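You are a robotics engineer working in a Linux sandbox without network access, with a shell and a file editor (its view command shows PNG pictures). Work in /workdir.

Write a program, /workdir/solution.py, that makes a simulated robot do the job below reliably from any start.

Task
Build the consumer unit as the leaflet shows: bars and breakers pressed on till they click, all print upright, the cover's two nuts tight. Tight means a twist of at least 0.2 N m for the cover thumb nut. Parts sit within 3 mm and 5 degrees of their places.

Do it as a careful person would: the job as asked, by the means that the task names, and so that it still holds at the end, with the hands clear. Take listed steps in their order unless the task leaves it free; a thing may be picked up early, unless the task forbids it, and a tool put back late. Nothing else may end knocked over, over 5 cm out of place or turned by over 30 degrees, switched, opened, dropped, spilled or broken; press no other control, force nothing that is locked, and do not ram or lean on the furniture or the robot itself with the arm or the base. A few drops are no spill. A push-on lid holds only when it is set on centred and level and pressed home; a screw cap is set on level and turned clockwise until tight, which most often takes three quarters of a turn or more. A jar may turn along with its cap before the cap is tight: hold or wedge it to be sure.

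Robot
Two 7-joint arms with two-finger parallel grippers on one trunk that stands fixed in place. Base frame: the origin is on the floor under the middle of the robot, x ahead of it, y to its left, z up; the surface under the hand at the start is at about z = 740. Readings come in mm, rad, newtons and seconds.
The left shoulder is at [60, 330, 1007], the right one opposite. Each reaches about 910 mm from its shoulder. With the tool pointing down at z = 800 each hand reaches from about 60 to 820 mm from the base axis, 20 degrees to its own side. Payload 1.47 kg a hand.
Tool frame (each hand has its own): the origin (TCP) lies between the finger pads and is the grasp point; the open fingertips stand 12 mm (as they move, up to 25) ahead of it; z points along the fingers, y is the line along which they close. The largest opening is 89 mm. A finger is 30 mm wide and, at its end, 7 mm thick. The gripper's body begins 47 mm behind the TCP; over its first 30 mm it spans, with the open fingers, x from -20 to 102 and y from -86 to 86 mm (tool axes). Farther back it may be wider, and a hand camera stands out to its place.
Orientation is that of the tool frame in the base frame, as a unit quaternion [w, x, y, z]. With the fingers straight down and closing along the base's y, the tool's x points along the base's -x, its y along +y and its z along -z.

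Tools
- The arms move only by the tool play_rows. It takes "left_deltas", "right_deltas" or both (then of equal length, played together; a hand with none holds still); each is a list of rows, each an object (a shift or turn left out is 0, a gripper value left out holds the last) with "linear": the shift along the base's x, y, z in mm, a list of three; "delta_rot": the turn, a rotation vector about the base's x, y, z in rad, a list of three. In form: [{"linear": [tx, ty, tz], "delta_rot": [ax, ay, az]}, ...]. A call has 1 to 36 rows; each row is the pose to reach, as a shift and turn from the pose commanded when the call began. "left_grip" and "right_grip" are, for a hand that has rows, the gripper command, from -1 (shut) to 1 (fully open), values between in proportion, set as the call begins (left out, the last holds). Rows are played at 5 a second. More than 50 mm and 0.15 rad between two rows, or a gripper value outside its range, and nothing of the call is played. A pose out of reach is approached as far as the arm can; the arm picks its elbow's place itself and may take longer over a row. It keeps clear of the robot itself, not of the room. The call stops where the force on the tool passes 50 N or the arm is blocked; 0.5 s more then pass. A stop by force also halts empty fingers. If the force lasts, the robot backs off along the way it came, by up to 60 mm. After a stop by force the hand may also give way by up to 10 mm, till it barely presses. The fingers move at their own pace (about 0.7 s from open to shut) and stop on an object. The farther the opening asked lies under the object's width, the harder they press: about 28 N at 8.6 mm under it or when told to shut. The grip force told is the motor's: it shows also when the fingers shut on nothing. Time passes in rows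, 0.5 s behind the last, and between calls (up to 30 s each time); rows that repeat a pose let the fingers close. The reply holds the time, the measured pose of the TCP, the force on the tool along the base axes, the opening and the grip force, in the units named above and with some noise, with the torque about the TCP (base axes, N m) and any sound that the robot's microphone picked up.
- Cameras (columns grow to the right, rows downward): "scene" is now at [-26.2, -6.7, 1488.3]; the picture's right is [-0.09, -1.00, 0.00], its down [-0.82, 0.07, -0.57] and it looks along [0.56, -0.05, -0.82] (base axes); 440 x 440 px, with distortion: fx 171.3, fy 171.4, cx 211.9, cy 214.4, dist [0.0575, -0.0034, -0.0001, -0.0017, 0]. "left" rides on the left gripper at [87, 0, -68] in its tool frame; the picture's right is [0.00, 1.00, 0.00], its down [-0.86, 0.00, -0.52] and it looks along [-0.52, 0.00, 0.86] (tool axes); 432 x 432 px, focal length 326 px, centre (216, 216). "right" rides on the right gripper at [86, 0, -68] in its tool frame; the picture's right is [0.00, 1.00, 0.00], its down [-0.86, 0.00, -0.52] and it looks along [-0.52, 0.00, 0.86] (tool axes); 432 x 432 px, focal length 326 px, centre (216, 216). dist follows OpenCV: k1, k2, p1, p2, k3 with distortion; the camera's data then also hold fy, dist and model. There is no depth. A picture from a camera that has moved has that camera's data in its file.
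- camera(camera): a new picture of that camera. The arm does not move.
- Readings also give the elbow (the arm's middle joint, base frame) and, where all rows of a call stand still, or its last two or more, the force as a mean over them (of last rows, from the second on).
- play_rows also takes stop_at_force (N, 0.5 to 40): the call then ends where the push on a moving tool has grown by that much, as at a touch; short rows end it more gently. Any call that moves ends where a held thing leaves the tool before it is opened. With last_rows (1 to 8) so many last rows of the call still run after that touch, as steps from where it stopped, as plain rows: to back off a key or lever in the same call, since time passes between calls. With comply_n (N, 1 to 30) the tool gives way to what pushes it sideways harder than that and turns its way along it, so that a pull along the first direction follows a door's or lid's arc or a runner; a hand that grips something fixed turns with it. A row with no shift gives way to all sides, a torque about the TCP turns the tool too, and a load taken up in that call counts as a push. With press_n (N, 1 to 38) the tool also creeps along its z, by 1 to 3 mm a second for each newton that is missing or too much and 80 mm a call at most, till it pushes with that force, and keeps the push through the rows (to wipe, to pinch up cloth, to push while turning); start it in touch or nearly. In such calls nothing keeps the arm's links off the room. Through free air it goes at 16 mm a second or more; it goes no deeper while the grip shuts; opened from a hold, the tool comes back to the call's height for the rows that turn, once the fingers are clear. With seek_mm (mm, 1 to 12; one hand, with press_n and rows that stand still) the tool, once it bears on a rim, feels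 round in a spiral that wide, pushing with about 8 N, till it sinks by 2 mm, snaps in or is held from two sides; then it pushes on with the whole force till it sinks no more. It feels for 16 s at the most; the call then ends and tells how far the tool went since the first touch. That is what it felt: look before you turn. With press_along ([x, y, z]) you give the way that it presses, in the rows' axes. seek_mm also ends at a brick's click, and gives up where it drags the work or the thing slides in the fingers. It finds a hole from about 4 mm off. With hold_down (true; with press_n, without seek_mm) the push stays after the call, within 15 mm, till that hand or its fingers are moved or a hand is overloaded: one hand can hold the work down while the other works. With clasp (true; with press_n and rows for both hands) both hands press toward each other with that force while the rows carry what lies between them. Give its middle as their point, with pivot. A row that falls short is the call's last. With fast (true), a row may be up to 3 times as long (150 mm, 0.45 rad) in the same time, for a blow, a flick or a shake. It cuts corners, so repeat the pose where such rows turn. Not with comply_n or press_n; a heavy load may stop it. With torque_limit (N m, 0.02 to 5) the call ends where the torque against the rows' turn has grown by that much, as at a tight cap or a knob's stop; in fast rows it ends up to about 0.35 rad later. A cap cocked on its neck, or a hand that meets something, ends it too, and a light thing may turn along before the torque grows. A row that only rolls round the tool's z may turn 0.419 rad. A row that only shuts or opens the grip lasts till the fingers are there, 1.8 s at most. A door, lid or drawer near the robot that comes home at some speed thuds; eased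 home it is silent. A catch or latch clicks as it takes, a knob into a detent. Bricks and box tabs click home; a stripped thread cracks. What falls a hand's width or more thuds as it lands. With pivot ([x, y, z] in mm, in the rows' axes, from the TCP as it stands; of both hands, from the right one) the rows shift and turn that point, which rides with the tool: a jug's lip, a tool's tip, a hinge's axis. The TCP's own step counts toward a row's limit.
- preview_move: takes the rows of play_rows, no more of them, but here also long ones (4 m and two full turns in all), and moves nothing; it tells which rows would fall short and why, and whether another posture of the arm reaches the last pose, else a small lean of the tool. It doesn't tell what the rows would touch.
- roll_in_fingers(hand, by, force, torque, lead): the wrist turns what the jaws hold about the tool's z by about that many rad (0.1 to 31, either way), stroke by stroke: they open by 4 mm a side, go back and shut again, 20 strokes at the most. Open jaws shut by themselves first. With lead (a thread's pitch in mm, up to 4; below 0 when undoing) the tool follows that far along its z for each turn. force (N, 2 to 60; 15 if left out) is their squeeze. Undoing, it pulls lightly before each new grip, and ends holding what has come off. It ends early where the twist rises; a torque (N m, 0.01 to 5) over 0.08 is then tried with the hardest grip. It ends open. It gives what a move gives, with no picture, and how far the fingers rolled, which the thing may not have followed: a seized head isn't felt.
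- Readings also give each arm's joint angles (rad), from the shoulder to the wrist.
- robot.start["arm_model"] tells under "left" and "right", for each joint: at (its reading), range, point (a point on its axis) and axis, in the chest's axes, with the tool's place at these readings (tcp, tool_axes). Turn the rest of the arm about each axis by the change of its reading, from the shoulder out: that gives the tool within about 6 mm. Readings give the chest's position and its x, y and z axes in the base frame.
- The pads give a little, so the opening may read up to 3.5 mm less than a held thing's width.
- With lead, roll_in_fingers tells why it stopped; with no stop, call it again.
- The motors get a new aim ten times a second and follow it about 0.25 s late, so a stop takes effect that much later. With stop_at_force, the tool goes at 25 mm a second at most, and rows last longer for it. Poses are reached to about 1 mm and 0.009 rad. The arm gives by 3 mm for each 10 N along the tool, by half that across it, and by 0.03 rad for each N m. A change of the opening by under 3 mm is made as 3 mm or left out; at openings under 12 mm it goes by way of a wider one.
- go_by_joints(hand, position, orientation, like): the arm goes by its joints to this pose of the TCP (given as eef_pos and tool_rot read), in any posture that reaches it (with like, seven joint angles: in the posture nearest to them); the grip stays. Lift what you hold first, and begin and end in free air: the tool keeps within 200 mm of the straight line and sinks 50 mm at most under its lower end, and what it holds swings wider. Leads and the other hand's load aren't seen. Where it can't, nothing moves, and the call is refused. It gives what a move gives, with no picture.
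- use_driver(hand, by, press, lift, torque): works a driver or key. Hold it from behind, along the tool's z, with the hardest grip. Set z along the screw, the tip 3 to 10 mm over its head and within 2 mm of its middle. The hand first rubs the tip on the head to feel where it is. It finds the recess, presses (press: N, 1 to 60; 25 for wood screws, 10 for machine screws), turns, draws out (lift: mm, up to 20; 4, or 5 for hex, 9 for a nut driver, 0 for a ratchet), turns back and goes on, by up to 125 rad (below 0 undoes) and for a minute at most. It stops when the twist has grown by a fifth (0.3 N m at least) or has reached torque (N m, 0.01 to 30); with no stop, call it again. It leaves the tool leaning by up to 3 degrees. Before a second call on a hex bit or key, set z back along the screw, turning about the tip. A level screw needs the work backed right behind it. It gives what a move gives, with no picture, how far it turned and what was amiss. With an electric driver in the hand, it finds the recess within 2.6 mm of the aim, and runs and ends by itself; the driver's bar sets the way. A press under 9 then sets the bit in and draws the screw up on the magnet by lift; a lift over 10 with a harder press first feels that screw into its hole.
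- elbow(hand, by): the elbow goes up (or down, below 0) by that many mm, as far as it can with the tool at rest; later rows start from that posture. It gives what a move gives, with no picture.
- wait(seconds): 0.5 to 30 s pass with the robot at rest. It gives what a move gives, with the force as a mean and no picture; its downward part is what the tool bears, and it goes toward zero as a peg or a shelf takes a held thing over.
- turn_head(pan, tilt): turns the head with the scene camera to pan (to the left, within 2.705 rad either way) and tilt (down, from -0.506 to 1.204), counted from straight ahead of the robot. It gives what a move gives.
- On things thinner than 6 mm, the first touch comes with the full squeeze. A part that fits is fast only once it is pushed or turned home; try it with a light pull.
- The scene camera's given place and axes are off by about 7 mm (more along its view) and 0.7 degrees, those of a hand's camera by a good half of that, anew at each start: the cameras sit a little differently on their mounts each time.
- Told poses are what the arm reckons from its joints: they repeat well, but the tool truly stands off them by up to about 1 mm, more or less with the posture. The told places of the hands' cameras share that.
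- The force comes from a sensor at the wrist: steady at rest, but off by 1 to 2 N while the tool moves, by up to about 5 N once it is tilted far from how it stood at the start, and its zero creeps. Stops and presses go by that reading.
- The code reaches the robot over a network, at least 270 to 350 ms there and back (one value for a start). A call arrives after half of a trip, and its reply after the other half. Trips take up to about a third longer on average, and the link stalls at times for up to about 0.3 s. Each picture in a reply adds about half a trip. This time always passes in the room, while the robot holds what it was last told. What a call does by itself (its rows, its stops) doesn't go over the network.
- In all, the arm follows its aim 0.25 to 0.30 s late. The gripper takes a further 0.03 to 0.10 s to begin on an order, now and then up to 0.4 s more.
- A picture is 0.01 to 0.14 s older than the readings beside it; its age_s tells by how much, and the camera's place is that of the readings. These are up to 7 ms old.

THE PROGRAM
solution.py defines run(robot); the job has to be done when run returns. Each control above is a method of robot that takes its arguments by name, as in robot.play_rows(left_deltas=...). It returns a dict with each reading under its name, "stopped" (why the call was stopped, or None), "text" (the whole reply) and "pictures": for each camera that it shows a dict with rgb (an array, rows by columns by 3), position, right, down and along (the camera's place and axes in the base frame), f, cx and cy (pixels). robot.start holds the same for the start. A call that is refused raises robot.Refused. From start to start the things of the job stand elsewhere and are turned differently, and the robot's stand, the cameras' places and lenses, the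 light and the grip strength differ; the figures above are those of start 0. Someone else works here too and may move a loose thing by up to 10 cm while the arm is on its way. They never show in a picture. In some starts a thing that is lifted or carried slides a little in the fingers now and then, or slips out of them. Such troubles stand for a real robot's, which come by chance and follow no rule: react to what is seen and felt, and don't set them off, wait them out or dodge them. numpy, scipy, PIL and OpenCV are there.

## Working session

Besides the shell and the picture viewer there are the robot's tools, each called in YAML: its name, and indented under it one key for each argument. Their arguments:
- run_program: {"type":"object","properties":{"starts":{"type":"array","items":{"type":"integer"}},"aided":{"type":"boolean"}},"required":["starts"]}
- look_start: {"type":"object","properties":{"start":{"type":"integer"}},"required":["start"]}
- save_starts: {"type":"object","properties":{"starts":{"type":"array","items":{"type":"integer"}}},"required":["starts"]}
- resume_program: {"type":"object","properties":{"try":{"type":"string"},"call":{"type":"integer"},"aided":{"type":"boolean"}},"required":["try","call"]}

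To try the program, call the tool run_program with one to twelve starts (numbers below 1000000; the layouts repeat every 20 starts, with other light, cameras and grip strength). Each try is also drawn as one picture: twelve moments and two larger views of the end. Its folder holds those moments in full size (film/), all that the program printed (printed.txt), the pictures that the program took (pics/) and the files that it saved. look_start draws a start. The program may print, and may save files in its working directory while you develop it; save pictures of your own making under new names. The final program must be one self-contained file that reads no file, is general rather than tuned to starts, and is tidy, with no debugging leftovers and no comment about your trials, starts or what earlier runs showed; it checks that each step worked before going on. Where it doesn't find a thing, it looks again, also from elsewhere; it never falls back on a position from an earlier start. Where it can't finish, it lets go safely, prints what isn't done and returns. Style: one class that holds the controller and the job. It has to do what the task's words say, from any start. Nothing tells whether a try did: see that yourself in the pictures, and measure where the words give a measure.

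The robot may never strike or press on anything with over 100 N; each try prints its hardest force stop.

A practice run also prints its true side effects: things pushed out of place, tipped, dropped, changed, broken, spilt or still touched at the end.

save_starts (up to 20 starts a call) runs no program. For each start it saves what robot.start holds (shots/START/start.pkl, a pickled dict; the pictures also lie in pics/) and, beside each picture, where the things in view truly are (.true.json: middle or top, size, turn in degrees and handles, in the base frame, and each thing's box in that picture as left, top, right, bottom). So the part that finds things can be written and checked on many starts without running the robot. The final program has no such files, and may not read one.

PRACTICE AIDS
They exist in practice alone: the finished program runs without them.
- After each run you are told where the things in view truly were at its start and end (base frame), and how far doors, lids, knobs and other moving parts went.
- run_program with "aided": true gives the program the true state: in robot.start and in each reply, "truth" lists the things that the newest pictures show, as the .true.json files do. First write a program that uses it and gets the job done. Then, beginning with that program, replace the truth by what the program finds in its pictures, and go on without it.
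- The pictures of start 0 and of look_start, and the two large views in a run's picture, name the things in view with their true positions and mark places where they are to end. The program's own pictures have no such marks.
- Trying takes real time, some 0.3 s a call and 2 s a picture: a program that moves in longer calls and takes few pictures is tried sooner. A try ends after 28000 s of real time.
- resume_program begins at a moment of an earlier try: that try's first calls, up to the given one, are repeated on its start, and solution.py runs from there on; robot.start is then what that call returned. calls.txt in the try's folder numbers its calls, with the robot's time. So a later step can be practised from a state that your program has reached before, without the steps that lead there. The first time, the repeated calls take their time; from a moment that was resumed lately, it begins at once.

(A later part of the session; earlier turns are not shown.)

View /tmp/m.png

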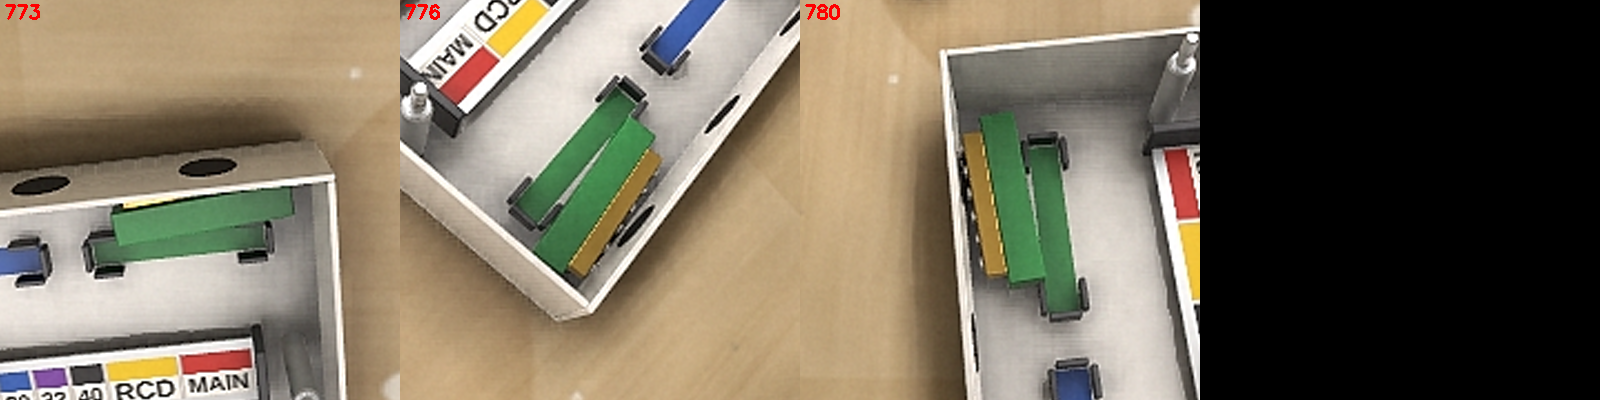

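```bash
cd /workdir && ls . src dev && wc -l src/* && cat mk.sh
```

```text
.:
__pycache__
dev
mk.sh
pics
runs
shots
solution.py
src
start0
v

dev:
base.py
basedet.py
cal2.py
cams17.pkl
crop.py
det.py
dg.sh
e1.py
e2.py
e3.py
e4.py
e5.py
e6.py
e7.py
ed.py
ends.py
fing.py
fing2.py
flip.py
flip2.py
hist.py
hooks.py
hooks2.py
hooks3.py
hooks3_chaos.txt
hooks3_flip.txt
hooks3_lean.txt
insp.py
kin.py
lay.py
lg.sh
lookscore.py
mb.pkl
mb.py
mb2.py
mc.py
meas.py
mm.py
mont.py
nutcol.py
nutdet.py
off.py
pa.py
pb.py
picks.py
postures.pkl
pr.sh
ptest.py
rect.py
seats.py
seatstat.py
sh.py
survscore.py
t1.py
t10.py
t11.py
t12.py
t13.py
t2.py
t3.py
t4.py
t5.py
t6.py
t7.py
t8.py
t9.py
tcases.pkl
tcases.py
tdbg.py
teval.py
tilts.py
tr.py
tumb.py
vt.py

src:
p1_geometry.py
p2_models.py
p3_motion.py
p4_vision.py
p5_search.py
p6_plan.py
p7_job.py
   189 src/p1_geometry.py
   283 src/p2_models.py
   322 src/p3_motion.py
   260 src/p4_vision.py
   386 src/p5_search.py
   191 src/p6_plan.py
   410 src/p7_job.py
  2041 total
#!/bin/sh
# mk.sh [final]: assemble solution.py from src/ (with the dev hooks unless "final")
cd /workdir
cat src/p*.py > solution.py
[ "$1" = final ] || cat dev/hooks.py >> solution.py
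python -m py_compile solution.py && wc -l solution.py
```

```bash
cd /workdir && cat src/p1* src/p2*
```

```text
"""Builds the consumer unit: three bars, seven modules, the cover and its two nuts.

Every thing is modelled as a few boxes. The same model serves to find it in the
hand cameras' pictures, to measure its pose from its edges, to choose grasps and
to keep the arms clear of it. Lengths are in mm, angles in rad; a pose is a 4x4
matrix, and a box is the 4x4 map of the cube [-1, 1]^3.
"""
import contextlib
import functools
import itertools
from types import SimpleNamespace

import cv2
import numpy as np
from scipy.optimize import linear_sum_assignment
from scipy.spatial.transform import Rotation

cv2.setNumThreads(1)

X, Y, Z = np.eye(3)
HANDS = ("left", "right")
OTHER = {"left": "right", "right": "left"}


# ---------------------------------------------------------------- geometry

def dot(a, b):
    return np.sum(a * b, axis=-1)


def length(v):
    return np.linalg.norm(v, axis=-1)


def unit(v):
    return v / np.maximum(length(v), 1e-12)[..., None]


def turn(axis, angle):
    """Rotation matrices about unit axes; both arguments broadcast."""
    angle = np.asarray(angle, float)[..., None, None]
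    cross = np.cross(np.asarray(axis, float)[..., None, :], -np.eye(3))
    return np.eye(3) + np.sin(angle) * cross + (1 - np.cos(angle)) * (cross @ cross)


def turn_vector(rotation):
    return Rotation.from_matrix(rotation).as_rotvec()


def squared(matrix):
    """The rotation nearest to a matrix."""
    u, _, v = np.linalg.svd(matrix)
    return u @ v


def rotate(rotation, v):
    return (rotation @ np.asarray(v, float)[..., None])[..., 0]


def frame(rotation=np.eye(3), position=(0, 0, 0)):
    rotation, position = np.asarray(rotation, float), np.asarray(position, float)
    pose = np.zeros(np.broadcast_shapes(rotation.shape[:-2], position.shape[:-1]) + (4, 4))
    pose[..., :3, :3], pose[..., :3, 3], pose[..., 3, 3] = rotation, position, 1
    return pose


def shift(v):
    return frame(position=v)


def spin(axis, angle, about=(0, 0, 0)):
    """The pose change that turns about an axis through a point."""
    rotation = turn(axis, angle)
    return frame(rotation, about - rotate(rotation, about))


def place(pose, points):
    return rotate(pose[..., :3, :3], points) + pose[..., :3, 3]


def inverse(pose):
    return np.linalg.inv(pose)


def apart(a, b, point=(0, 0, 0)):
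    """How far two poses put a point apart, and the angle between them."""
    return length(place(a, point) - place(b, point)), length(turn_vector(a[:3, :3] @ b[:3, :3].T))


def among(pose, points):
    """Whether, seen from above, a pose is at one of some points."""
    return any(length(pose[:2, 3] - point[:2]) < 20 for point in points)


def leading(scored, point, distance, angle, count):
    """The poses with the best scores, without those that are near a better one."""
    poses, chosen = np.array([pose for _, pose in sorted(scored, key=lambda pair: -pair[0])]), []
    while len(poses) and len(chosen) < count:
        chosen.append(poses[0])
        turned = (poses[:, :3, :3] * poses[0, :3, :3]).sum((1, 2)) < 1 + 2 * np.cos(angle)
        poses = poses[turned | (length(place(poses - poses[0], point)) > distance)]
    return chosen


def angle_about(axis, p, q):
    """The turn about an axis that brings p toward q."""
    return np.arctan2(dot(axis, np.cross(p, q)), dot(p, q) - dot(axis, p) * dot(axis, q))


def angles_for(h, axis, p, value):
    """The two turns of p about an axis after which h . p equals a value (NaN if none)."""
    fixed = dot(h, axis) * dot(axis, p)
    a, b = dot(h, p) - fixed, dot(h, np.cross(axis, p))
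    cosine = (value - fixed) / np.maximum(np.hypot(a, b), 1e-9)
    spread = np.where(abs(cosine) <= 1, np.arccos(np.clip(cosine, -1, 1)), np.nan)
    return np.arctan2(b, a) + np.stack([spread, -spread])


def box(x0, x1, y0, y1, z0, z1):
    low, high = np.array([x0, y0, z0], float), np.array([x1, y1, z1], float)
    return frame(np.diag(abs(high - low) / 2), (low + high) / 2)


def beam(a, b, half_width, half_thickness, side=X, overhang=0.0):
    """Boxes that run from a to b, with their width as nearly along `side` as can be."""
    a, b = np.asarray(a, float), np.asarray(b, float)
    along = unit(b - a)
    normal = unit(np.cross(along, side) + 1e-6)
    columns = [np.cross(normal, along) * half_width, normal * half_thickness,
               (b - a) / 2 + along * overhang]
    return frame(np.stack(columns, -1), (a + b) / 2)


def extent(boxes):
    """Half the size of the boxes along the axes of the frame they are given in."""
    return abs(boxes[..., :3, :3]).sum(-1)


def lowest(boxes):
    return (boxes[..., 2, 3] - extent(boxes)[..., 2]).min(-1)


def separation(a, b):
    """A lower bound on the distance of paired boxes; below zero they overlap."""
    edges_a, edges_b = a[:, :3, :3], b[:, :3, :3]
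    axes_a, axes_b = unit(edges_a.swapaxes(1, 2)), unit(edges_b.swapaxes(1, 2))
    crossed = np.cross(axes_a[:, :, None], axes_b[:, None]).reshape(-1, 9, 3)
    axes = np.concatenate([axes_a, axes_b, unit(crossed + 1e-9)], 1)
    between = abs(axes @ (b[:, :3, 3:] - a[:, :3, 3:]))[..., 0]
    return (between - abs(axes @ edges_a).sum(-1) - abs(axes @ edges_b).sum(-1)).max(-1)


def clearance(movers, obstacles, cap=20.0):
    """For each set of boxes (..., n, 4, 4), its distance from the obstacles, up to a cap."""
    sets = movers.reshape((-1,) + movers.shape[-3:])
    result = np.full(len(sets), float(cap))
    centres, halves = obstacles[:, :3, 3].astype("f4"), extent(obstacles).astype("f4")
    for first in range(0, len(sets), 64):
        chunk = sets[first:first + 64]
        own_centres, own_halves = chunk[..., :3, 3].astype("f4"), extent(chunk).astype("f4")
        near = np.ones(chunk.shape[:2] + (len(obstacles),), bool)
        for k in range(3):
            near &= (abs(own_centres[..., k, None] - centres[:, k])
                     < own_halves[..., k, None] + halves[:, k] + cap)
        i, j, k = np.nonzero(near)
        if len(i):
            np.minimum.at(result, first + i, separation(chunk[i, j], obstacles[k]))
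    return result.reshape(movers.shape[:-3])


def hidden(points, eye, boxes, skin=0.25):
    """Which points have a box between them and the eye; the boxes' outer skin is clear."""
    if not len(points):
        return np.zeros(0, bool)
    middle = points.mean(0)
    sight = eye - middle
    offsets = boxes[:, :3, 3] - middle
    nearest = np.clip(offsets @ sight / (sight @ sight), 0, 1)[:, None] * sight
    boxes = boxes[length(offsets - nearest) < length(extent(boxes)) + length(points - middle).max()]
    into = inverse(boxes).astype("f4")
    bound = np.maximum(1 - skin / np.linalg.norm(boxes[:, :3, :3], axis=1), 0.01)[..., None].astype("f4")
    start = into[:, :3, :3] @ points.T.astype("f4") + into[:, :3, 3:]
    way = place(into, eye).astype("f4")[..., None] - start
    way[way == 0] = 1e-9
    a, b = (-bound - start) / way, (bound - start) / way
    enter, leave = np.minimum(a, b).max(1), np.maximum(a, b).min(1)
    return ((leave > np.maximum(enter, 0)) & (enter < 1)).any(0)


# ---------------------------------------------------------------- models

# The ranges of hue (degrees), saturation and brightness in which each material shows.
COLOURS = {
    "white": ((-180, 180), (0, 0.15), (0.35, 9)), "black": ((10, 60), (0, 0.36), (0, 0.38)),
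    "hole": ((-180, 180), (0, 1), (0, 0.37)), "wood": ((32, 42), (0.22, 0.4), (0.45, 1.1)),
    "red": ((-6, 12), (0.42, 1), (0.25, 9)), "orange": ((19, 27), (0.48, 1), (0.25, 9)),
    "yellow": ((42, 51), (0.45, 1), (0.35, 9)), "brass": ((34, 58), (0.44, 1), (0.25, 9)),
    "green": ((85, 145), (0.25, 1), (0.15, 9)), "blue": ((215, 240), (0.25, 1), (0.2, 9)),
    "purple": ((262, 300), (0.2, 1), (0.2, 9)), "glint": ((50, 70), (0.14, 0.6), (0.95, 9)),
}
UPRIGHT = [np.eye(3)]
ON_A_SIDE = list(turn(Y, [np.pi / 2, -np.pi / 2]))
ON_AN_END = list(turn(X, [np.pi / 2, -np.pi / 2]))
SQUARELY = UPRIGHT + ON_A_SIDE + ON_AN_END + [turn(X, np.pi)]
ANYHOW = (ON_A_SIDE + list(turn(X, np.arange(16) * np.pi / 8))
          + [turn(Y, np.arccos(1 - k / 25)) @ turn(Z, 2.4 * k) for k in np.arange(0.5, 50)])
ASKEW = UPRIGHT + [turn(turn(Z, k * np.pi / 4) @ X, tilt) for k in range(8) for tilt in (0.2, 0.42)]
FULL_OPENING = 88.9


def ring(centre, axis, radius, count=16):
    """Points on a circle and its direction at each."""
    spokes = rotate(turn(axis, np.arange(count) * 2 * np.pi / count), np.roll(axis, 1))
    return centre + radius * spokes, np.cross(axis, spokes)


def line(a, b, count):
    """Points on a straight edge and its direction at each."""
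    points = np.linspace(a, b, count)
    return points, np.tile(unit(points[-1] - points[0]), (count, 1))


def make_shape(parts, rests, step, marks=(), box_edges=True, **traits):
    """Samples the visible edges and faces of a union of (material, box) parts.

    A later part covers an earlier one, and parts 1 mm thin are only paint. `marks` are
    further edges and `rests` the rotations in which the thing can lie on the table.
    Its traits are: `pinches`, the (box, axis) pairs that it may be gripped across;
    `slides`, sideways offsets of the fingers there; `yaws`, the range in which it may be
    turned on the table; `twins`, in how many turns it fits its place; `entry`, the height
    above its place from which it passes close by other things; and `whole`, whether its
    edges count as missing when they are out of view.
    """
    boxes = np.array([b for _, b in parts])
    materials = np.array(["air"] + [m for m, _ in parts])
    into = inverse(boxes)[:, None]

    def material_at(points):
        inside = (abs(place(into, points)) <= 1).all(-1)
        return materials[(inside * np.arange(1, len(boxes) + 1)[:, None]).max(0)]

    def spread(half):
        count = max(1, round(2 * length(half) / step))
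        return ((np.arange(count) + 0.5) / count * 2 - 1)[:, None] * half

    def inset(half):
        span = max(length(half) - 1.8, 0)
        return np.linspace(-span, span, 2 + int(span / step))[:, None] * unit(half)

    edges, faces = list(marks), []
    for material, b in parts:
        centre = b[:3, 3]
        for k in range(3):
            u, v, w = np.roll(b[:3, :3].T, k, axis=0)
            for su, sv in itertools.product((-1, 1), repeat=2):
                points = centre + su * u + sv * v + spread(w)
                around = np.array([material_at(points + 0.3 * (i * unit(u) + j * unit(v)))
                                   for i, j in ((1, 1), (1, -1), (-1, -1), (-1, 1))])
                air = (around == "air").sum(0)
                mixed = ((around != "air") & (around != material)).any(0)
                points = points[(air == 3) | (mixed & (air > 0))]
                if box_edges:
                    edges.append((points, np.tile(unit(w), (len(points), 1))))
            for side in (w, -w):
                points = centre + side + (inset(u)[:, None] + inset(v)).reshape(-1, 3)
                points = points[(material_at(points + 0.3 * unit(side)) == "air")
                                & (material_at(points - 0.3 * unit(side)) == material)]
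                if min(length(u), length(v)) > 2.2 and (material in COLOURS or material == "paint"):
                    faces.append((points, np.tile(unit(side), (len(points), 1)),
                                  np.full(len(points), material, "U8")))
    edge_points, edge_ways = map(np.concatenate, zip(*edges))
    distinct = np.sort(np.unique(np.round(edge_points, 1), axis=0, return_index=True)[1])
    face_points, face_normals, face_materials = map(np.concatenate, zip(*faces))
    volumes = abs(np.linalg.det(boxes))
    solid = np.array([np.linalg.norm(b[:3, :3], axis=0).min() > 0.51 for b in boxes])
    return SimpleNamespace(
        **{"slides": [0], "yaws": (-np.pi, np.pi), "twins": 1, "whole": False, **traits},
        parts=parts, boxes=boxes[solid], rests=rests, box_edges=box_edges, grasps=None,
        centre=volumes @ boxes[:, :3, 3] / volumes.sum(), radius=length(edge_points[:, :2]).max(),
        edges=edge_points[distinct], edge_ways=edge_ways[distinct],
        faces=face_points, normals=face_normals, materials=face_materials)


def module_shape(width):
    """A breaker or switch: x across the rail's slot, the toggle toward -y, z up."""
    w = width / 2
    body, nose = box(-w, w, -40, 40, 5, 44), box(-w, w, -22.5, 22.5, 44, 62)
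    parts = [("white", body), ("white", nose),
             ("white", box(-w, w, -40, -18.5, 0, 5)), ("white", box(-w, w, 18.5, 40, 0, 5)),
             ("paint", box(2.5 - w, w - 2.5, -21, -10, 62, 70)),
             ("paint", box(0.8 - w, w - 0.8, 4, 21.7, 61, 62))]
    return make_shape(parts, UPRIGHT + ON_A_SIDE + ON_AN_END, 3.0, entry=25, pinches=[
        (nose, 1), (body, 1), (body, 0),
        (box(-w, w, -40, -23, 0, 44), 2), (box(-w, w, 23, 40, 0, 44), 2)])


def terminal_shape():
    body = box(-40, 40, -7, 7, 0, 16)
    parts = [("paint", body), ("metal", box(-34, 34, -4, 4, 16, 25))]
    screws = [ring(np.array([x, 0, 27]), Z, 2.85, 10) for x in np.arange(-27.5, 28, 11)]
    return make_shape(parts, UPRIGHT + ON_AN_END[:1], 3.0, screws, twins=2, entry=12,
                      pinches=[(body, 1), (body, 0), (box(-34, 34, -4, 4, 0, 27), 2)])


def busbar_shape():
    body = box(-80, 80, -6, 6, 0, 20)
    teeth = [("copper", box(x - 4.5, x + 4.5, -3, 3, 20, 27)) for x in range(-72, 73, 18)]
    return make_shape([("paint", body)] + teeth, UPRIGHT + ON_AN_END[:1], 3.0, twins=2, entry=12,
                      pinches=[(body, 1), (box(-76, 76, -5, 5, 0, 27), 2)])


def nut_shape():
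    parts = [("brass", box(-12.2, 12.2, -4.6, 4.6, 0, 16)), ("brass", box(-4.6, 4.6, -12.2, 12.2, 0, 16)),
             ("brass", box(-9.2, 9.2, -9.2, 9.2, 0, 16)), ("hole", box(-2.3, 2.3, -2.3, 2.3, 15, 16))]
    rings = [ring(15.6 * Z, Z, 12.8, 28), ring(0.5 * Z, Z, 12.8, 28), ring(16 * Z, Z, 3, 10)]
    sides = [line((x, 0, 2), (x, 0, 14), 7) for x in (-12.8, 12.8)]
    across = box(-NUT_WIDTH / 2, NUT_WIDTH / 2, -1.5, 1.5, 5.5, NUT_HEIGHT)
    return make_shape(parts, UPRIGHT, 3.0, rings + sides, box_edges=False, yaws=(0, 0), twins=8, entry=11,
                      slides=[-10, 0, 10], pinches=[(spin(Z, k * np.pi / 8) @ across, 0) for k in range(8)])


def cover_shape():
    ribs = [box(-80, 80, y - 6, y + 6, 3, 21) for y in (42, -58)]
    parts = [("white", box(-118, 118, 15.5, 100, 0, 3)), ("white", box(-118, 118, -100, -31.5, 0, 3)),
             ("white", box(-118, -82, -31.5, 15.5, 0, 3)), ("white", box(82, 118, -31.5, 15.5, 0, 3)),
             ("yellow", box(-75, 75, -89, -77, 2, 3))] + [("grey", rib) for rib in ribs]
    rings = [ring(np.array([x, 0, 3]), Z, 4, 10) for x in (-STUD_X, STUD_X)]
    return make_shape(parts, UPRIGHT, 5.0, rings, entry=28, pinches=[(ribs[0], 1)])


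def base_shape(added=()):
    """The base and the parts added to it: x runs toward the main switch, y toward the terminal bars."""
    parts = [("white", box(-115, 115, -97, 97, 0, 3)), ("metal", box(-81.8, 81.8, -25.5, 9.5, 11.2, 12.3))]
    rings = []
    for s in (-1, 1):
        parts += [("white", box(-118, 118, s * 97, s * 100, 0, RIM)),
                  ("white", box(s * 115, s * 118, -97, 97, 0, RIM)),
                  ("black", box(s * 81.8, s * 86.4, -27.5, 11.5, 3, 29.5)),
                  ("black", box(s * 80.8, s * 83.3, -64.7, -48.8, 3, 11.7)),
                  ("black", box(s * 67, s * 80.8, -64.7, -62.2, 3, 11.7))]
        for x in (-52, 52):
            parts.append(("black", box(x + s * 40.8, x + s * 43.3, 47.8, 68.2, 3, 11.7)))
            parts += [("black", box(x + s * 27, x + s * 40.8, y, y + 2.5, 3, 11.7)) for y in (47.8, 65.7)]
        rings += [ring(np.array([x, s * y, 28]), Y, 12) for x in (-70, 0, 70) for y in (97, 100.4)]
    for name, kind in KINDS.items():
        if name in BARS:
            x, y, half = kind.seat[0], kind.seat[1], (80, 6) if name == "busbar" else (40, 7)
            parts.append((kind.paint, box(x - half[0], x + half[0], y - half[1], y + half[1], 2.3, 3.3)))
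        elif name in MODULES:
            x, half = kind.seat[0], 17 if kind.shape == "double" else 8
            parts.append((kind.paint, box(x - half, x + half, -6.7, 3.9, 12, 13)))
    shape = make_shape(parts + list(added), UPRIGHT, 6.0, rings)
    posts = [box(x - r, x + r, -r, r, 3, top) for x in (-STUD_X, STUD_X) for r, top in ((5.3, RIM), (3, STUD_TOP))]
    shape.boxes = np.concatenate([shape.boxes, posts])
    return shape


def leaflet_shape():
    """A board that faces the robot and leans back over its foot, with bare table before it.

    Its front edge alone looks like the table's edge before the wall.
    """
    parts = [("wood", box(-260, 260, -125, -100, -0.9, 0)), ("foot", box(-210, 210, -94, 96.5, 0, 2)),
             ("white", beam((0, -95, 1), (0, 93, 264), 210, 1))]
    parts += [("wood", box(s * 215, s * 260, -100, 0, -0.9, 0)) for s in (-1, 1)]
    marks = [line((-208, -96.5, 1), (208, -96.5, 1), 50)]
    for x in (-210.3, 210.3):
        marks += [line((x, -90, 2), (x, 94, 2), 20), line((x, -93, 6), (x, 90, 262), 30)]
    return make_shape(parts, UPRIGHT, 12.0, marks, box_edges=False, yaws=(-2.6, -0.5), whole=True)


def finger_tip(opening):
    """How far the fingertips stand ahead of the TCP."""
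    return np.sqrt(55 ** 2 - (opening / 2 - 9) ** 2) - 29.2


def finger_outline(opening):
    """The edges that the fully open fingers show their camera, in the tool's frame."""
    w, lines = opening / 2, []
    for s in (-1, 1):
        lines += [line((16, s * (w + 3), 9.5), (16, s * (w + 6), 9.5), 6),
                  line((16, s * (w + 6.7), 7.5), (16, s * (w + 6.7), -2.5), 10),
                  line((-10, s * w, 10.85), (10, s * w, 10.85), 12),
                  line((-14.6, s * w, 6), (-14.6, s * w, -14), 14)]
    return tuple(map(np.concatenate, zip(*lines)))


def gripper_boxes(opening):
    """The gripper in its tool frame: two pads first, then the rest from front to back."""
    w, tip = opening / 2, finger_tip(opening)
    elbow_y, elbow_z = 52 + 0.7 * w, -44 - 0.013 * w * w
    sides = [[box(-15, 15, s * w, s * (w + 7), tip - 42, tip),
              box(-8, 8, s * (w + 7), s * (w + 14.5), tip - 42, tip - 9),
              box(-14, 14, s * (w + 1), s * (w + 20), -50, tip - 40),
              beam((0, s * (w + 14), tip - 46), (0, s * elbow_y, elbow_z), 11, 7, overhang=3)] for s in (-1, 1)]
    return np.array([b for pair in zip(*sides) for b in pair] + [
        box(-25, 33, -55, 55, -100, -47), box(-9, 9, -elbow_y - 4, elbow_y + 4, -90, elbow_z),
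        box(74, 110, -15, 15, -101, -66), box(33, 80, -7, 7, -128, -90), box(-58, -25, -22, 22, -123, -81),
        box(-39, 39, -53, 53, -150, -100), box(-43, 43, -43, 43, -200, -150)])


def make_grasps(shape):
    """Tool poses in a shape's frame at which the pads bear well on one of its pinches.

    Grasps of one group differ only a little in where they take hold.
    """
    def grid(u, v, inset, spacing, most):
        rows = []
        for half in (u, v):
            span = max(length(half) - inset, 0)
            count = min(2 * round(span / spacing) + 1, most)
            rows.append(np.linspace(-span, span, count)[:, None] * unit(half) * (count > 1))
        return (rows[0][:, None] + rows[1]).reshape(-1, 3)

    found, turns = [], np.arange(24) * np.pi / 12
    for b, k in shape.pinches:
        closing, u, v = np.roll(b[:3, :3].T, -k, axis=0)
        width, area = 2 * length(closing), 4 * length(u) * length(v)
        tips, spots = b[:3, 3] + grid(u, v, 1.5, 3.7, 15), b[:3, 3] + grid(u, v, 0.8, 1.6, 61)
        boxes = gripper_boxes(width + 0.6)
        for y, angle, slide in itertools.product((unit(closing), -unit(closing)), turns, shape.slides):
            z = turn(y, angle) @ unit(u)
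            axes = np.stack([np.cross(y, z), y, z], 1)
            tools = frame(axes, tips + slide * axes[:, 0] - finger_tip(width) * z)
            local = (spots - tips[:, None]) @ axes
            on_pad = (abs(local[..., 0] - slide) < 15) & (local[..., 2] < 0) & (local[..., 2] > -36)
            bearing = np.minimum(on_pad.mean(1) * area / min(area, 260), 1)
            keep = bearing > 0.4
            keep[keep] = ((clearance(tools[keep, None] @ boxes[:2], shape.boxes, 1) > 0.1)
                          & (clearance(tools[keep, None] @ boxes[2:], shape.boxes, 3) > 2))
            contacts = on_pad[keep] @ spots / on_pad[keep].sum(1)[:, None]
            lever = length(np.cross(contacts - shape.centre, y))
            costs = 2 * (1 - bearing[keep]) ** 2 + (lever / 45) ** 2 + (abs(slide) / 20) ** 2
            groups = 1000 * len(found) + np.round(contacts / 28) @ (100, 10, 1)
            found.append((tools[keep], np.full(keep.sum(), width), contacts, costs, groups))
    fields = ("tools", "widths", "contacts", "costs", "groups")
    return SimpleNamespace(**dict(zip(fields, map(np.concatenate, zip(*found)))))


def subset(grasps, index):
    return SimpleNamespace(**{field: values[np.atleast_1d(index)] for field, values in vars(grasps).items()})


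RIM, STUD_X, STUD_TOP = 54.0, 101.0, 73.0
NOSE_TOP, THREAD_TOP, NUT_WIDTH, NUT_HEIGHT = 69.8, 63.0, 26.4, 16.0
BARS = ("busbar", "earth bar", "neutral bar")
MODULES = ("main switch", "earth leakage module", "hob breaker", "oven breaker",
           "socket breaker", "fridge breaker", "light breaker")
NUTS = ("first nut", "second nut")
PARTS = BARS + MODULES + ("cover",) + NUTS

# Every thing's shape, the colour of its painted faces and its place in the base's frame.
KINDS = {name: SimpleNamespace(shape=shape, paint=paint, seat=seat and np.array(seat, float))
         for name, shape, paint, seat in [
    ("leaflet", "leaflet", None, None),
    ("base", "base", None, None),
    ("busbar", "busbar", "orange", (0, -55.5, 3)),
    ("earth bar", "terminal", "green", (52, 58, 3)),
    ("neutral bar", "terminal", "blue", (-52, 58, 3)),
    ("main switch", "double", "red", (63, -8, 7.8)),
    ("earth leakage module", "double", "yellow", (27, -8, 7.8)),
    ("hob breaker", "single", "black", (0, -8, 7.8)),
    ("oven breaker", "single", "purple", (-18, -8, 7.8)),
    ("socket breaker", "single", "blue", (-36, -8, 7.8)),
    ("fridge breaker", "single", "orange", (-54, -8, 7.8)),
    ("light breaker", "single", "green", (-72, -8, 7.8)),
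    ("cover", "cover", None, (0, 0, RIM)),
    ("first nut", "nut", None, (STUD_X, 0, THREAD_TOP)),
    ("second nut", "nut", None, (-STUD_X, 0, THREAD_TOP)),
]}
```

```bash
cd /workdir && cat src/p4*
```

```text
    # ------------------------------------------------------------ seeing

    def shoot(self, hand):
        """A picture with the tool's pose and the parts of the robot that may block the view."""
        self.command("wait", seconds=0.5)
        picture = self.robot.camera(camera=hand)["pictures"][hand]
        rgb, f, other = np.asarray(picture["rgb"], np.uint8), picture["f"], OTHER[hand]
        blockers = [self.tool(hand) @ gripper_boxes(self.width(hand))[:8],
                    self.tool(other) @ gripper_boxes(self.width(other)), self.forward(other, self.joints(other))[1]]
        return SimpleNamespace(
            hand=hand, rgb=rgb.astype("f4"), tool=self.tool(hand), blockers=np.concatenate(blockers),
            lens=np.array([[f, 0, picture["cx"] - 0.5], [0, f, picture["cy"] - 0.5], [0, 0, 1]]),
            level=max(np.percentile(rgb.max(-1), 90), 1.0))

    def camera(self, shot):
        return shot.tool @ self.mount[shot.hand]

    def project(self, shot, points):
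        """The pixels of points, and their depths."""
        camera = self.camera(shot)
        rays = (points - camera[:3, 3]) @ camera[:3, :3] @ shot.lens.T
        return rays[..., :2] / np.maximum(rays[..., 2:], 1), rays[..., 2]

    def in_sight(self, shot, points, solids):
        """Which points lie in the picture with neither the solids nor the robot before them."""
        pixels, depth = self.project(shot, points)
        seen = (depth > 20) & (pixels > 4).all(1) & (pixels < shot.rgb.shape[0] - 5).all(1)
        eye = self.camera(shot)[:3, 3]
        seen[seen] = ~hidden(points[seen], eye, solids)
        seen[seen] = ~hidden(points[seen], eye, shot.blockers, skin=-1.8)
        return seen

    @staticmethod
    def sample(shot, pixels):
        pixels = np.asarray(pixels, np.float32)
        flat = pixels.reshape(len(pixels), -1, 2)
        colours = cv2.remap(shot.rgb, flat, None, cv2.INTER_LINEAR, borderMode=cv2.BORDER_REPLICATE)
        return colours.reshape(pixels.shape[:-1] + (3,))

    def balanced(self, shot, colours):
        """Colours without the camera's cast, on a scale where the picture's bright parts are 1."""
        return colours * (self.gains[shot.hand] / shot.level).astype("f4")

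    def likeness(self, colours, material):
        """How well balanced colours match a material, from 0 to 1; brass may also glint."""
        low, high = np.float32(COLOURS[material]).T
        hsv = cv2.cvtColor(colours.reshape(1, -1, 3), cv2.COLOR_RGB2HSV)[0]
        off = hsv - (low + high) / 2
        off[:, 0] = ((off[:, 0] + 180) % 360 - 180) * (hsv[:, 1] > 0.14)
        off = np.maximum(abs(off) - (high - low) / 2, 0) / np.float32((0.3 * (high - low)[0], 0.07, 0.07))
        match = np.exp(-0.5 * dot(off, off)).reshape(colours.shape[:-1])
        return np.maximum(match, self.likeness(colours, "glint")) if material == "brass" else match

    def find_edges(self, shot, points, ways, reach):
        """For points on model edges, the picture's nearest strong edge within a reach in pixels.

        Gives the edges' normals in the picture, the offsets along them and the contrasts.
        """
        pixels = self.project(shot, points)[0]
        along = unit(self.project(shot, points + 0.1 * ways)[0] - pixels)
        normals = along[:, ::-1] * (1, -1)
        steps = np.arange(-reach - 1, reach + 1.01, 0.5)
        across = pixels[:, None] + normals[:, None] * steps[:, None]
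        profile = sum(self.sample(shot, across + k * along[:, None]) for k in (-1.2, 0, 1.2)) / 3
        slope = length(profile[:, 2:] - profile[:, :-2])
        before, at, after = slope[:, :-2], slope[:, 1:-1], slope[:, 2:]
        steps = steps[2:-2]
        merit = np.sqrt(at) * (at >= before) * (at >= after) * np.exp(-0.5 * (steps / reach) ** 2)
        best = np.arange(len(points)), merit.argmax(1)
        bend = np.minimum(before[best] - 2 * at[best] + after[best], -1e-6)
        offsets = steps[best[1]] + 0.25 * np.clip((before[best] - after[best]) / bend, -1, 1)
        contrast = (merit[best] > 0) * at[best] / (profile.mean((1, 2)) + 0.25 * shot.level)
        return normals, offsets, contrast

    def edge_equations(self, shot, points, ways, reach):
        """Robustly weighted edge offsets, and their change per mm that each point moves."""
        normals, offsets, contrast = self.find_edges(shot, points, ways, reach)
        pixels = self.project(shot, points)[0]
        rates = np.stack([dot(self.project(shot, points + 0.01 * axis)[0] - pixels, normals) / 0.01
                          for axis in (X, Y, Z)], 1)
        weights = np.clip((contrast - 0.03) / 0.09, 0, 1)
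        return rates, offsets, weights

    @staticmethod
    def solve(rows, offsets, weights, reach, prior, drift):
        """One robust least-squares step, drawn back by the prior against the drift so far."""
        step = np.zeros(rows.shape[1])
        for scale in (reach, reach / 2.5, reach / 5):
            trust = weights / (1 + ((offsets - rows @ step) / scale) ** 2) ** 2
            normal = (rows.T * trust) @ rows + np.diag(prior)
            step = np.linalg.solve(normal, (rows.T * trust) @ offsets - prior * drift)
        return step

    @staticmethod
    def motion_rows(rates, points, axes, pivot):
        """The offsets' change with a shift along, and a turn about, axes through a pivot."""
        return np.hstack([rates @ axes, np.cross(points - pivot, rates) @ axes])

    @staticmethod
    def nudged(pose, step, axes, pivot):
        angle = axes @ step[3:]
        return shift(axes @ step[:3]) @ spin(unit(angle), length(angle), pivot) @ pose

    def fit(self, shape, pose, shots, others, slack=ON_TABLE, axes=np.eye(3), reaches=(5, 3, 2)):
        """Moves a shape till its edges lie on those in the pictures.

        `slack` tells how far it may be off along and about the axes; `others` may hide it.
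        """
        drift, seen = np.zeros(6), None
        for reach in reaches:
            points, ways = place(pose, shape.edges), rotate(pose[:3, :3], shape.edge_ways)
            if seen is None or reach == reaches[-1]:
                solids = np.concatenate([pose @ shape.boxes, others])
                seen = [self.in_sight(shot, points, solids) for shot in shots]
            found = [(points[s],) + self.edge_equations(shot, points[s], ways[s], reach)
                     for shot, s in zip(shots, seen) if s.any()]
            if not found:
                break
            points, rates, offsets, weights = map(np.concatenate, zip(*found))
            pivot = place(pose, shape.centre)
            step = self.solve(self.motion_rows(rates, points, axes, pivot), offsets, weights,
                              reach, np.asarray(slack) ** -2.0, drift)
            pose, drift = self.nudged(pose, step, axes, pivot), drift + step
        return pose

    def judge(self, shape, pose, shots, others, paints):
        """How well the pictures bear out a shape at a pose.

        Gives the share of it in view, the share of its edges found and, for each paint,
        how well its colours match.
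        """
        solids = np.concatenate([pose @ shape.boxes, others])
        points, ways = place(pose, shape.edges), rotate(pose[:3, :3], shape.edge_ways)
        faces, normals = place(pose, shape.faces), rotate(pose[:3, :3], shape.normals)
        hits, colours, materials, share, confirmed = [], [], [], 0.0, np.zeros(len(points))
        for shot in shots:
            eye = self.camera(shot)[:3, 3]
            seen = self.in_sight(shot, points, solids)
            if seen.sum() < 8:
                continue
            share = max(share, seen.sum() / (~hidden(points, eye, pose @ shape.boxes)).sum())
            _, offsets, contrast = self.find_edges(shot, points[seen], ways[seen], 2)
            hits.append(np.clip((contrast - 0.03) / 0.05, 0, 1) * np.exp(-0.5 * (offsets / 0.9) ** 2))
            confirmed[seen] = np.maximum(confirmed[seen], hits[-1])
            seen = dot(unit(eye - faces), normals) > 0.35
            seen[seen] = self.in_sight(shot, faces[seen], solids)
            if seen.any():
                colours.append(self.balanced(shot, self.sample(shot, self.project(shot, faces[seen])[0])))
                materials.append(shape.materials[seen])
        if not colours:
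            return 0.0, 0.0, dict.fromkeys(paints, 0.0)
        colours, materials = np.concatenate(colours), np.concatenate(materials)
        match = {}
        for paint in paints:
            fits = [self.likeness(colours[materials == m], paint if m == "paint" else m).mean()
                    for m in np.unique(materials)]
            match[paint] = np.exp(np.log(np.maximum(fits, 0.01)).mean())
            if paint and "paint" not in materials:
                match[paint] *= 0.5
        return share, (confirmed if shape.whole else np.concatenate(hits)).mean(), match

    def overhead(self, shots, weights, area, height, cell):
        """The pictures laid onto a level plane: their colours, and their edges by doubled angle."""
        plane = np.array([[cell, 0, area[0, 0]], [0, cell, area[0, 1]], [0, 0, height], [0, 0, 1]])
        size = tuple(int(n) + 1 for n in (area[1] - area[0]) / cell)
        colours, edges = np.zeros(size[::-1] + (3,), "f4"), np.zeros(size[::-1] + (2,), "f4")
        total = np.full(size[::-1] + (1,), 1e-6, "f4")
        for shot, weight in zip(shots, weights):
            camera = self.camera(shot)
            warp = dict(M=shot.lens @ inverse(camera)[:3] @ plane, dsize=size,
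                        flags=cv2.INTER_LINEAR | cv2.WARP_INVERSE_MAP)
            blur = 0.35 * cell * shot.lens[0, 0] / abs(camera[2, 3] - height)
            view = cv2.warpPerspective(self.balanced(shot, cv2.GaussianBlur(shot.rgb, None, blur)), **warp)
            weight = cv2.erode(cv2.warpPerspective(weight, **warp), None)[..., None]
            logs = cv2.log(view + 0.2)
            gx, gy = cv2.Sobel(logs, -1, 1, 0, scale=1 / 8), cv2.Sobel(logs, -1, 0, 1, scale=1 / 8)
            add = np.ones((1, 3), "f4")
            xx, xy, yy = (cv2.transform(product, add) for product in (gx * gx, gx * gy, gy * gy))
            edges += weight * np.dstack([xx - yy, 2 * xy]) / (xx + yy + 0.006)[..., None]
            colours += weight * view
            total += weight
        return colours / total, cv2.GaussianBlur(edges / total, None, 0.7)

    def view_weights(self, shot, solids, height=0.0):
        """Favours the pixels that look straight down; leaves out the fingers, and solids above a height."""
        camera, size = self.camera(shot), shot.rgb.shape[0]
        columns, rows = np.meshgrid(*[np.linspace(0, size - 1, 24)] * 2)
        rays = unit(np.dstack([columns, rows, np.ones_like(rows)]) @ inverse(shot.lens).T @ camera[:3, :3].T)
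        weights = cv2.resize(np.clip(-rays[..., 2], 0, 1).astype("f4") ** 8, (size, size))
        solids = np.concatenate([shot.blockers[:8], solids])
        corners = place(solids[:, None], list(itertools.product((-1, 1), repeat=3)))
        corners = corners[corners[..., 2].max(1) > height]
        corners[..., 2] = np.maximum(corners[..., 2], height)
        for pixels, depths in zip(*self.project(shot, corners)):
            if depths.min() > 5:
                cv2.fillConvexPoly(weights, cv2.convexHull(pixels.astype(np.int32)), 0)
        return weights

    def lying(self, shape, rest, position=(0, 0), yaw=0.0, ground=0.0):
        """The pose of a shape that rests on the table with its centre over a position."""
        pose = frame(turn(Z, yaw) @ rest)
        pose[:2, 3] = position - place(pose, shape.centre)[:2]
        pose[2, 3] = self.table + ground - lowest(pose @ shape.boxes)
        return pose

    def template(self, shape, rest):
        """The edges and the faces that a resting shape shows from above, about its centre."""
        def some(mask, count):
            own = np.flatnonzero(mask)
            return own[np.linspace(0, len(own) - 1, min(len(own), count)).astype(int)]

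        pose = self.lying(shape, rest)
        solids, sky = pose @ shape.boxes, np.array([0, 0, 1e5])
        points, ways = place(pose, shape.edges), rotate(rest, shape.edge_ways)
        level = (abs(ways[:, 2]) < 0.7) & (points[:, 2] < self.table + 100)
        if shape.box_edges:
            level &= ~hidden(points + 0.1 * Z, sky, solids, skin=-0.01)
        level = some(level, min(90, int(20 + 0.7 * shape.radius)))
        faces = place(pose, shape.faces)
        top = (rotate(rest, shape.normals)[:, 2] > 0.3) & (faces[:, 2] < self.table + 100)
        top &= ~hidden(faces, sky, solids)
        top = [i for material in np.unique(shape.materials) for i in some(top & (shape.materials == material), 14)]
        return points[level], np.arctan2(ways[level, 1], ways[level, 0]), faces[top], shape.materials[top]

    def propose(self, shape, rest, paints, views, area, count, grounds=(0,)):
        """The likeliest poses of a resting shape with their scores, by sliding its template over overhead views."""
        cell = 3.0 if shape.radius < 100 else 6.0
        points, angles, faces, materials = self.template(shape, rest)
        reach = int(length(np.concatenate([points, faces])[:, :2]).max() / cell) + 2

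        @functools.cache
        def response(level, key):
            colours, edges = views(self.table + level, cell)
            if isinstance(key, str):
                match = np.max([self.likeness(colours, m) for m in (paints if key == "paint" else [key])], 0)
            else:
                match = -edges @ np.float32([np.cos(key * np.pi / 6), np.sin(key * np.pi / 6)])
            return np.pad((100 * match).astype(np.int16), reach)

        def mean(places, keys, yaw):
            cells = np.round((places @ turn(Z, yaw).T - self.table * Z) / (cell, cell, 6)).astype(int).tolist()
            totals = np.zeros((len(grounds),) + views(self.table, cell)[1].shape[:2], np.int16)
            for (total, ground), ((i, j, k), key) in itertools.product(zip(totals, grounds), zip(cells, keys)):
                total += response(6 * k + ground, key)[j + reach:, i + reach:][:total.shape[0], :total.shape[1]]
            return np.maximum(totals, 0) * np.float32(0.01 / max(len(keys), 1))

        best, best_yaw = -1, 0
        low, high = shape.yaws if rest[2, 2] == 1 else (-np.pi, np.pi)
        for yaw in np.arange(low, high + 1e-6, np.pi / (reach + 8)):
            bins = (np.round((angles + yaw) * 12 / np.pi).astype(int) % 12).tolist()
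            score = mean(points, bins, yaw) * mean(faces, materials, yaw)
            best_yaw = np.where(score > best, np.float32(yaw), best_yaw)
            best = np.maximum(best, score)
        found = []
        for ground, scores, yaws in zip(grounds, best, best_yaw):
            rows, columns = np.nonzero((scores == cv2.dilate(scores, np.ones((9, 9), np.uint8))) & (scores > 0.04))
            order = np.argsort(-scores[rows, columns])[:count]
            found += [(scores[j, i], self.lying(shape, rest, area[0] + cell * np.array([i, j]), yaws[j, i], ground))
                      for j, i in zip(rows[order], columns[order])]
        return found
```

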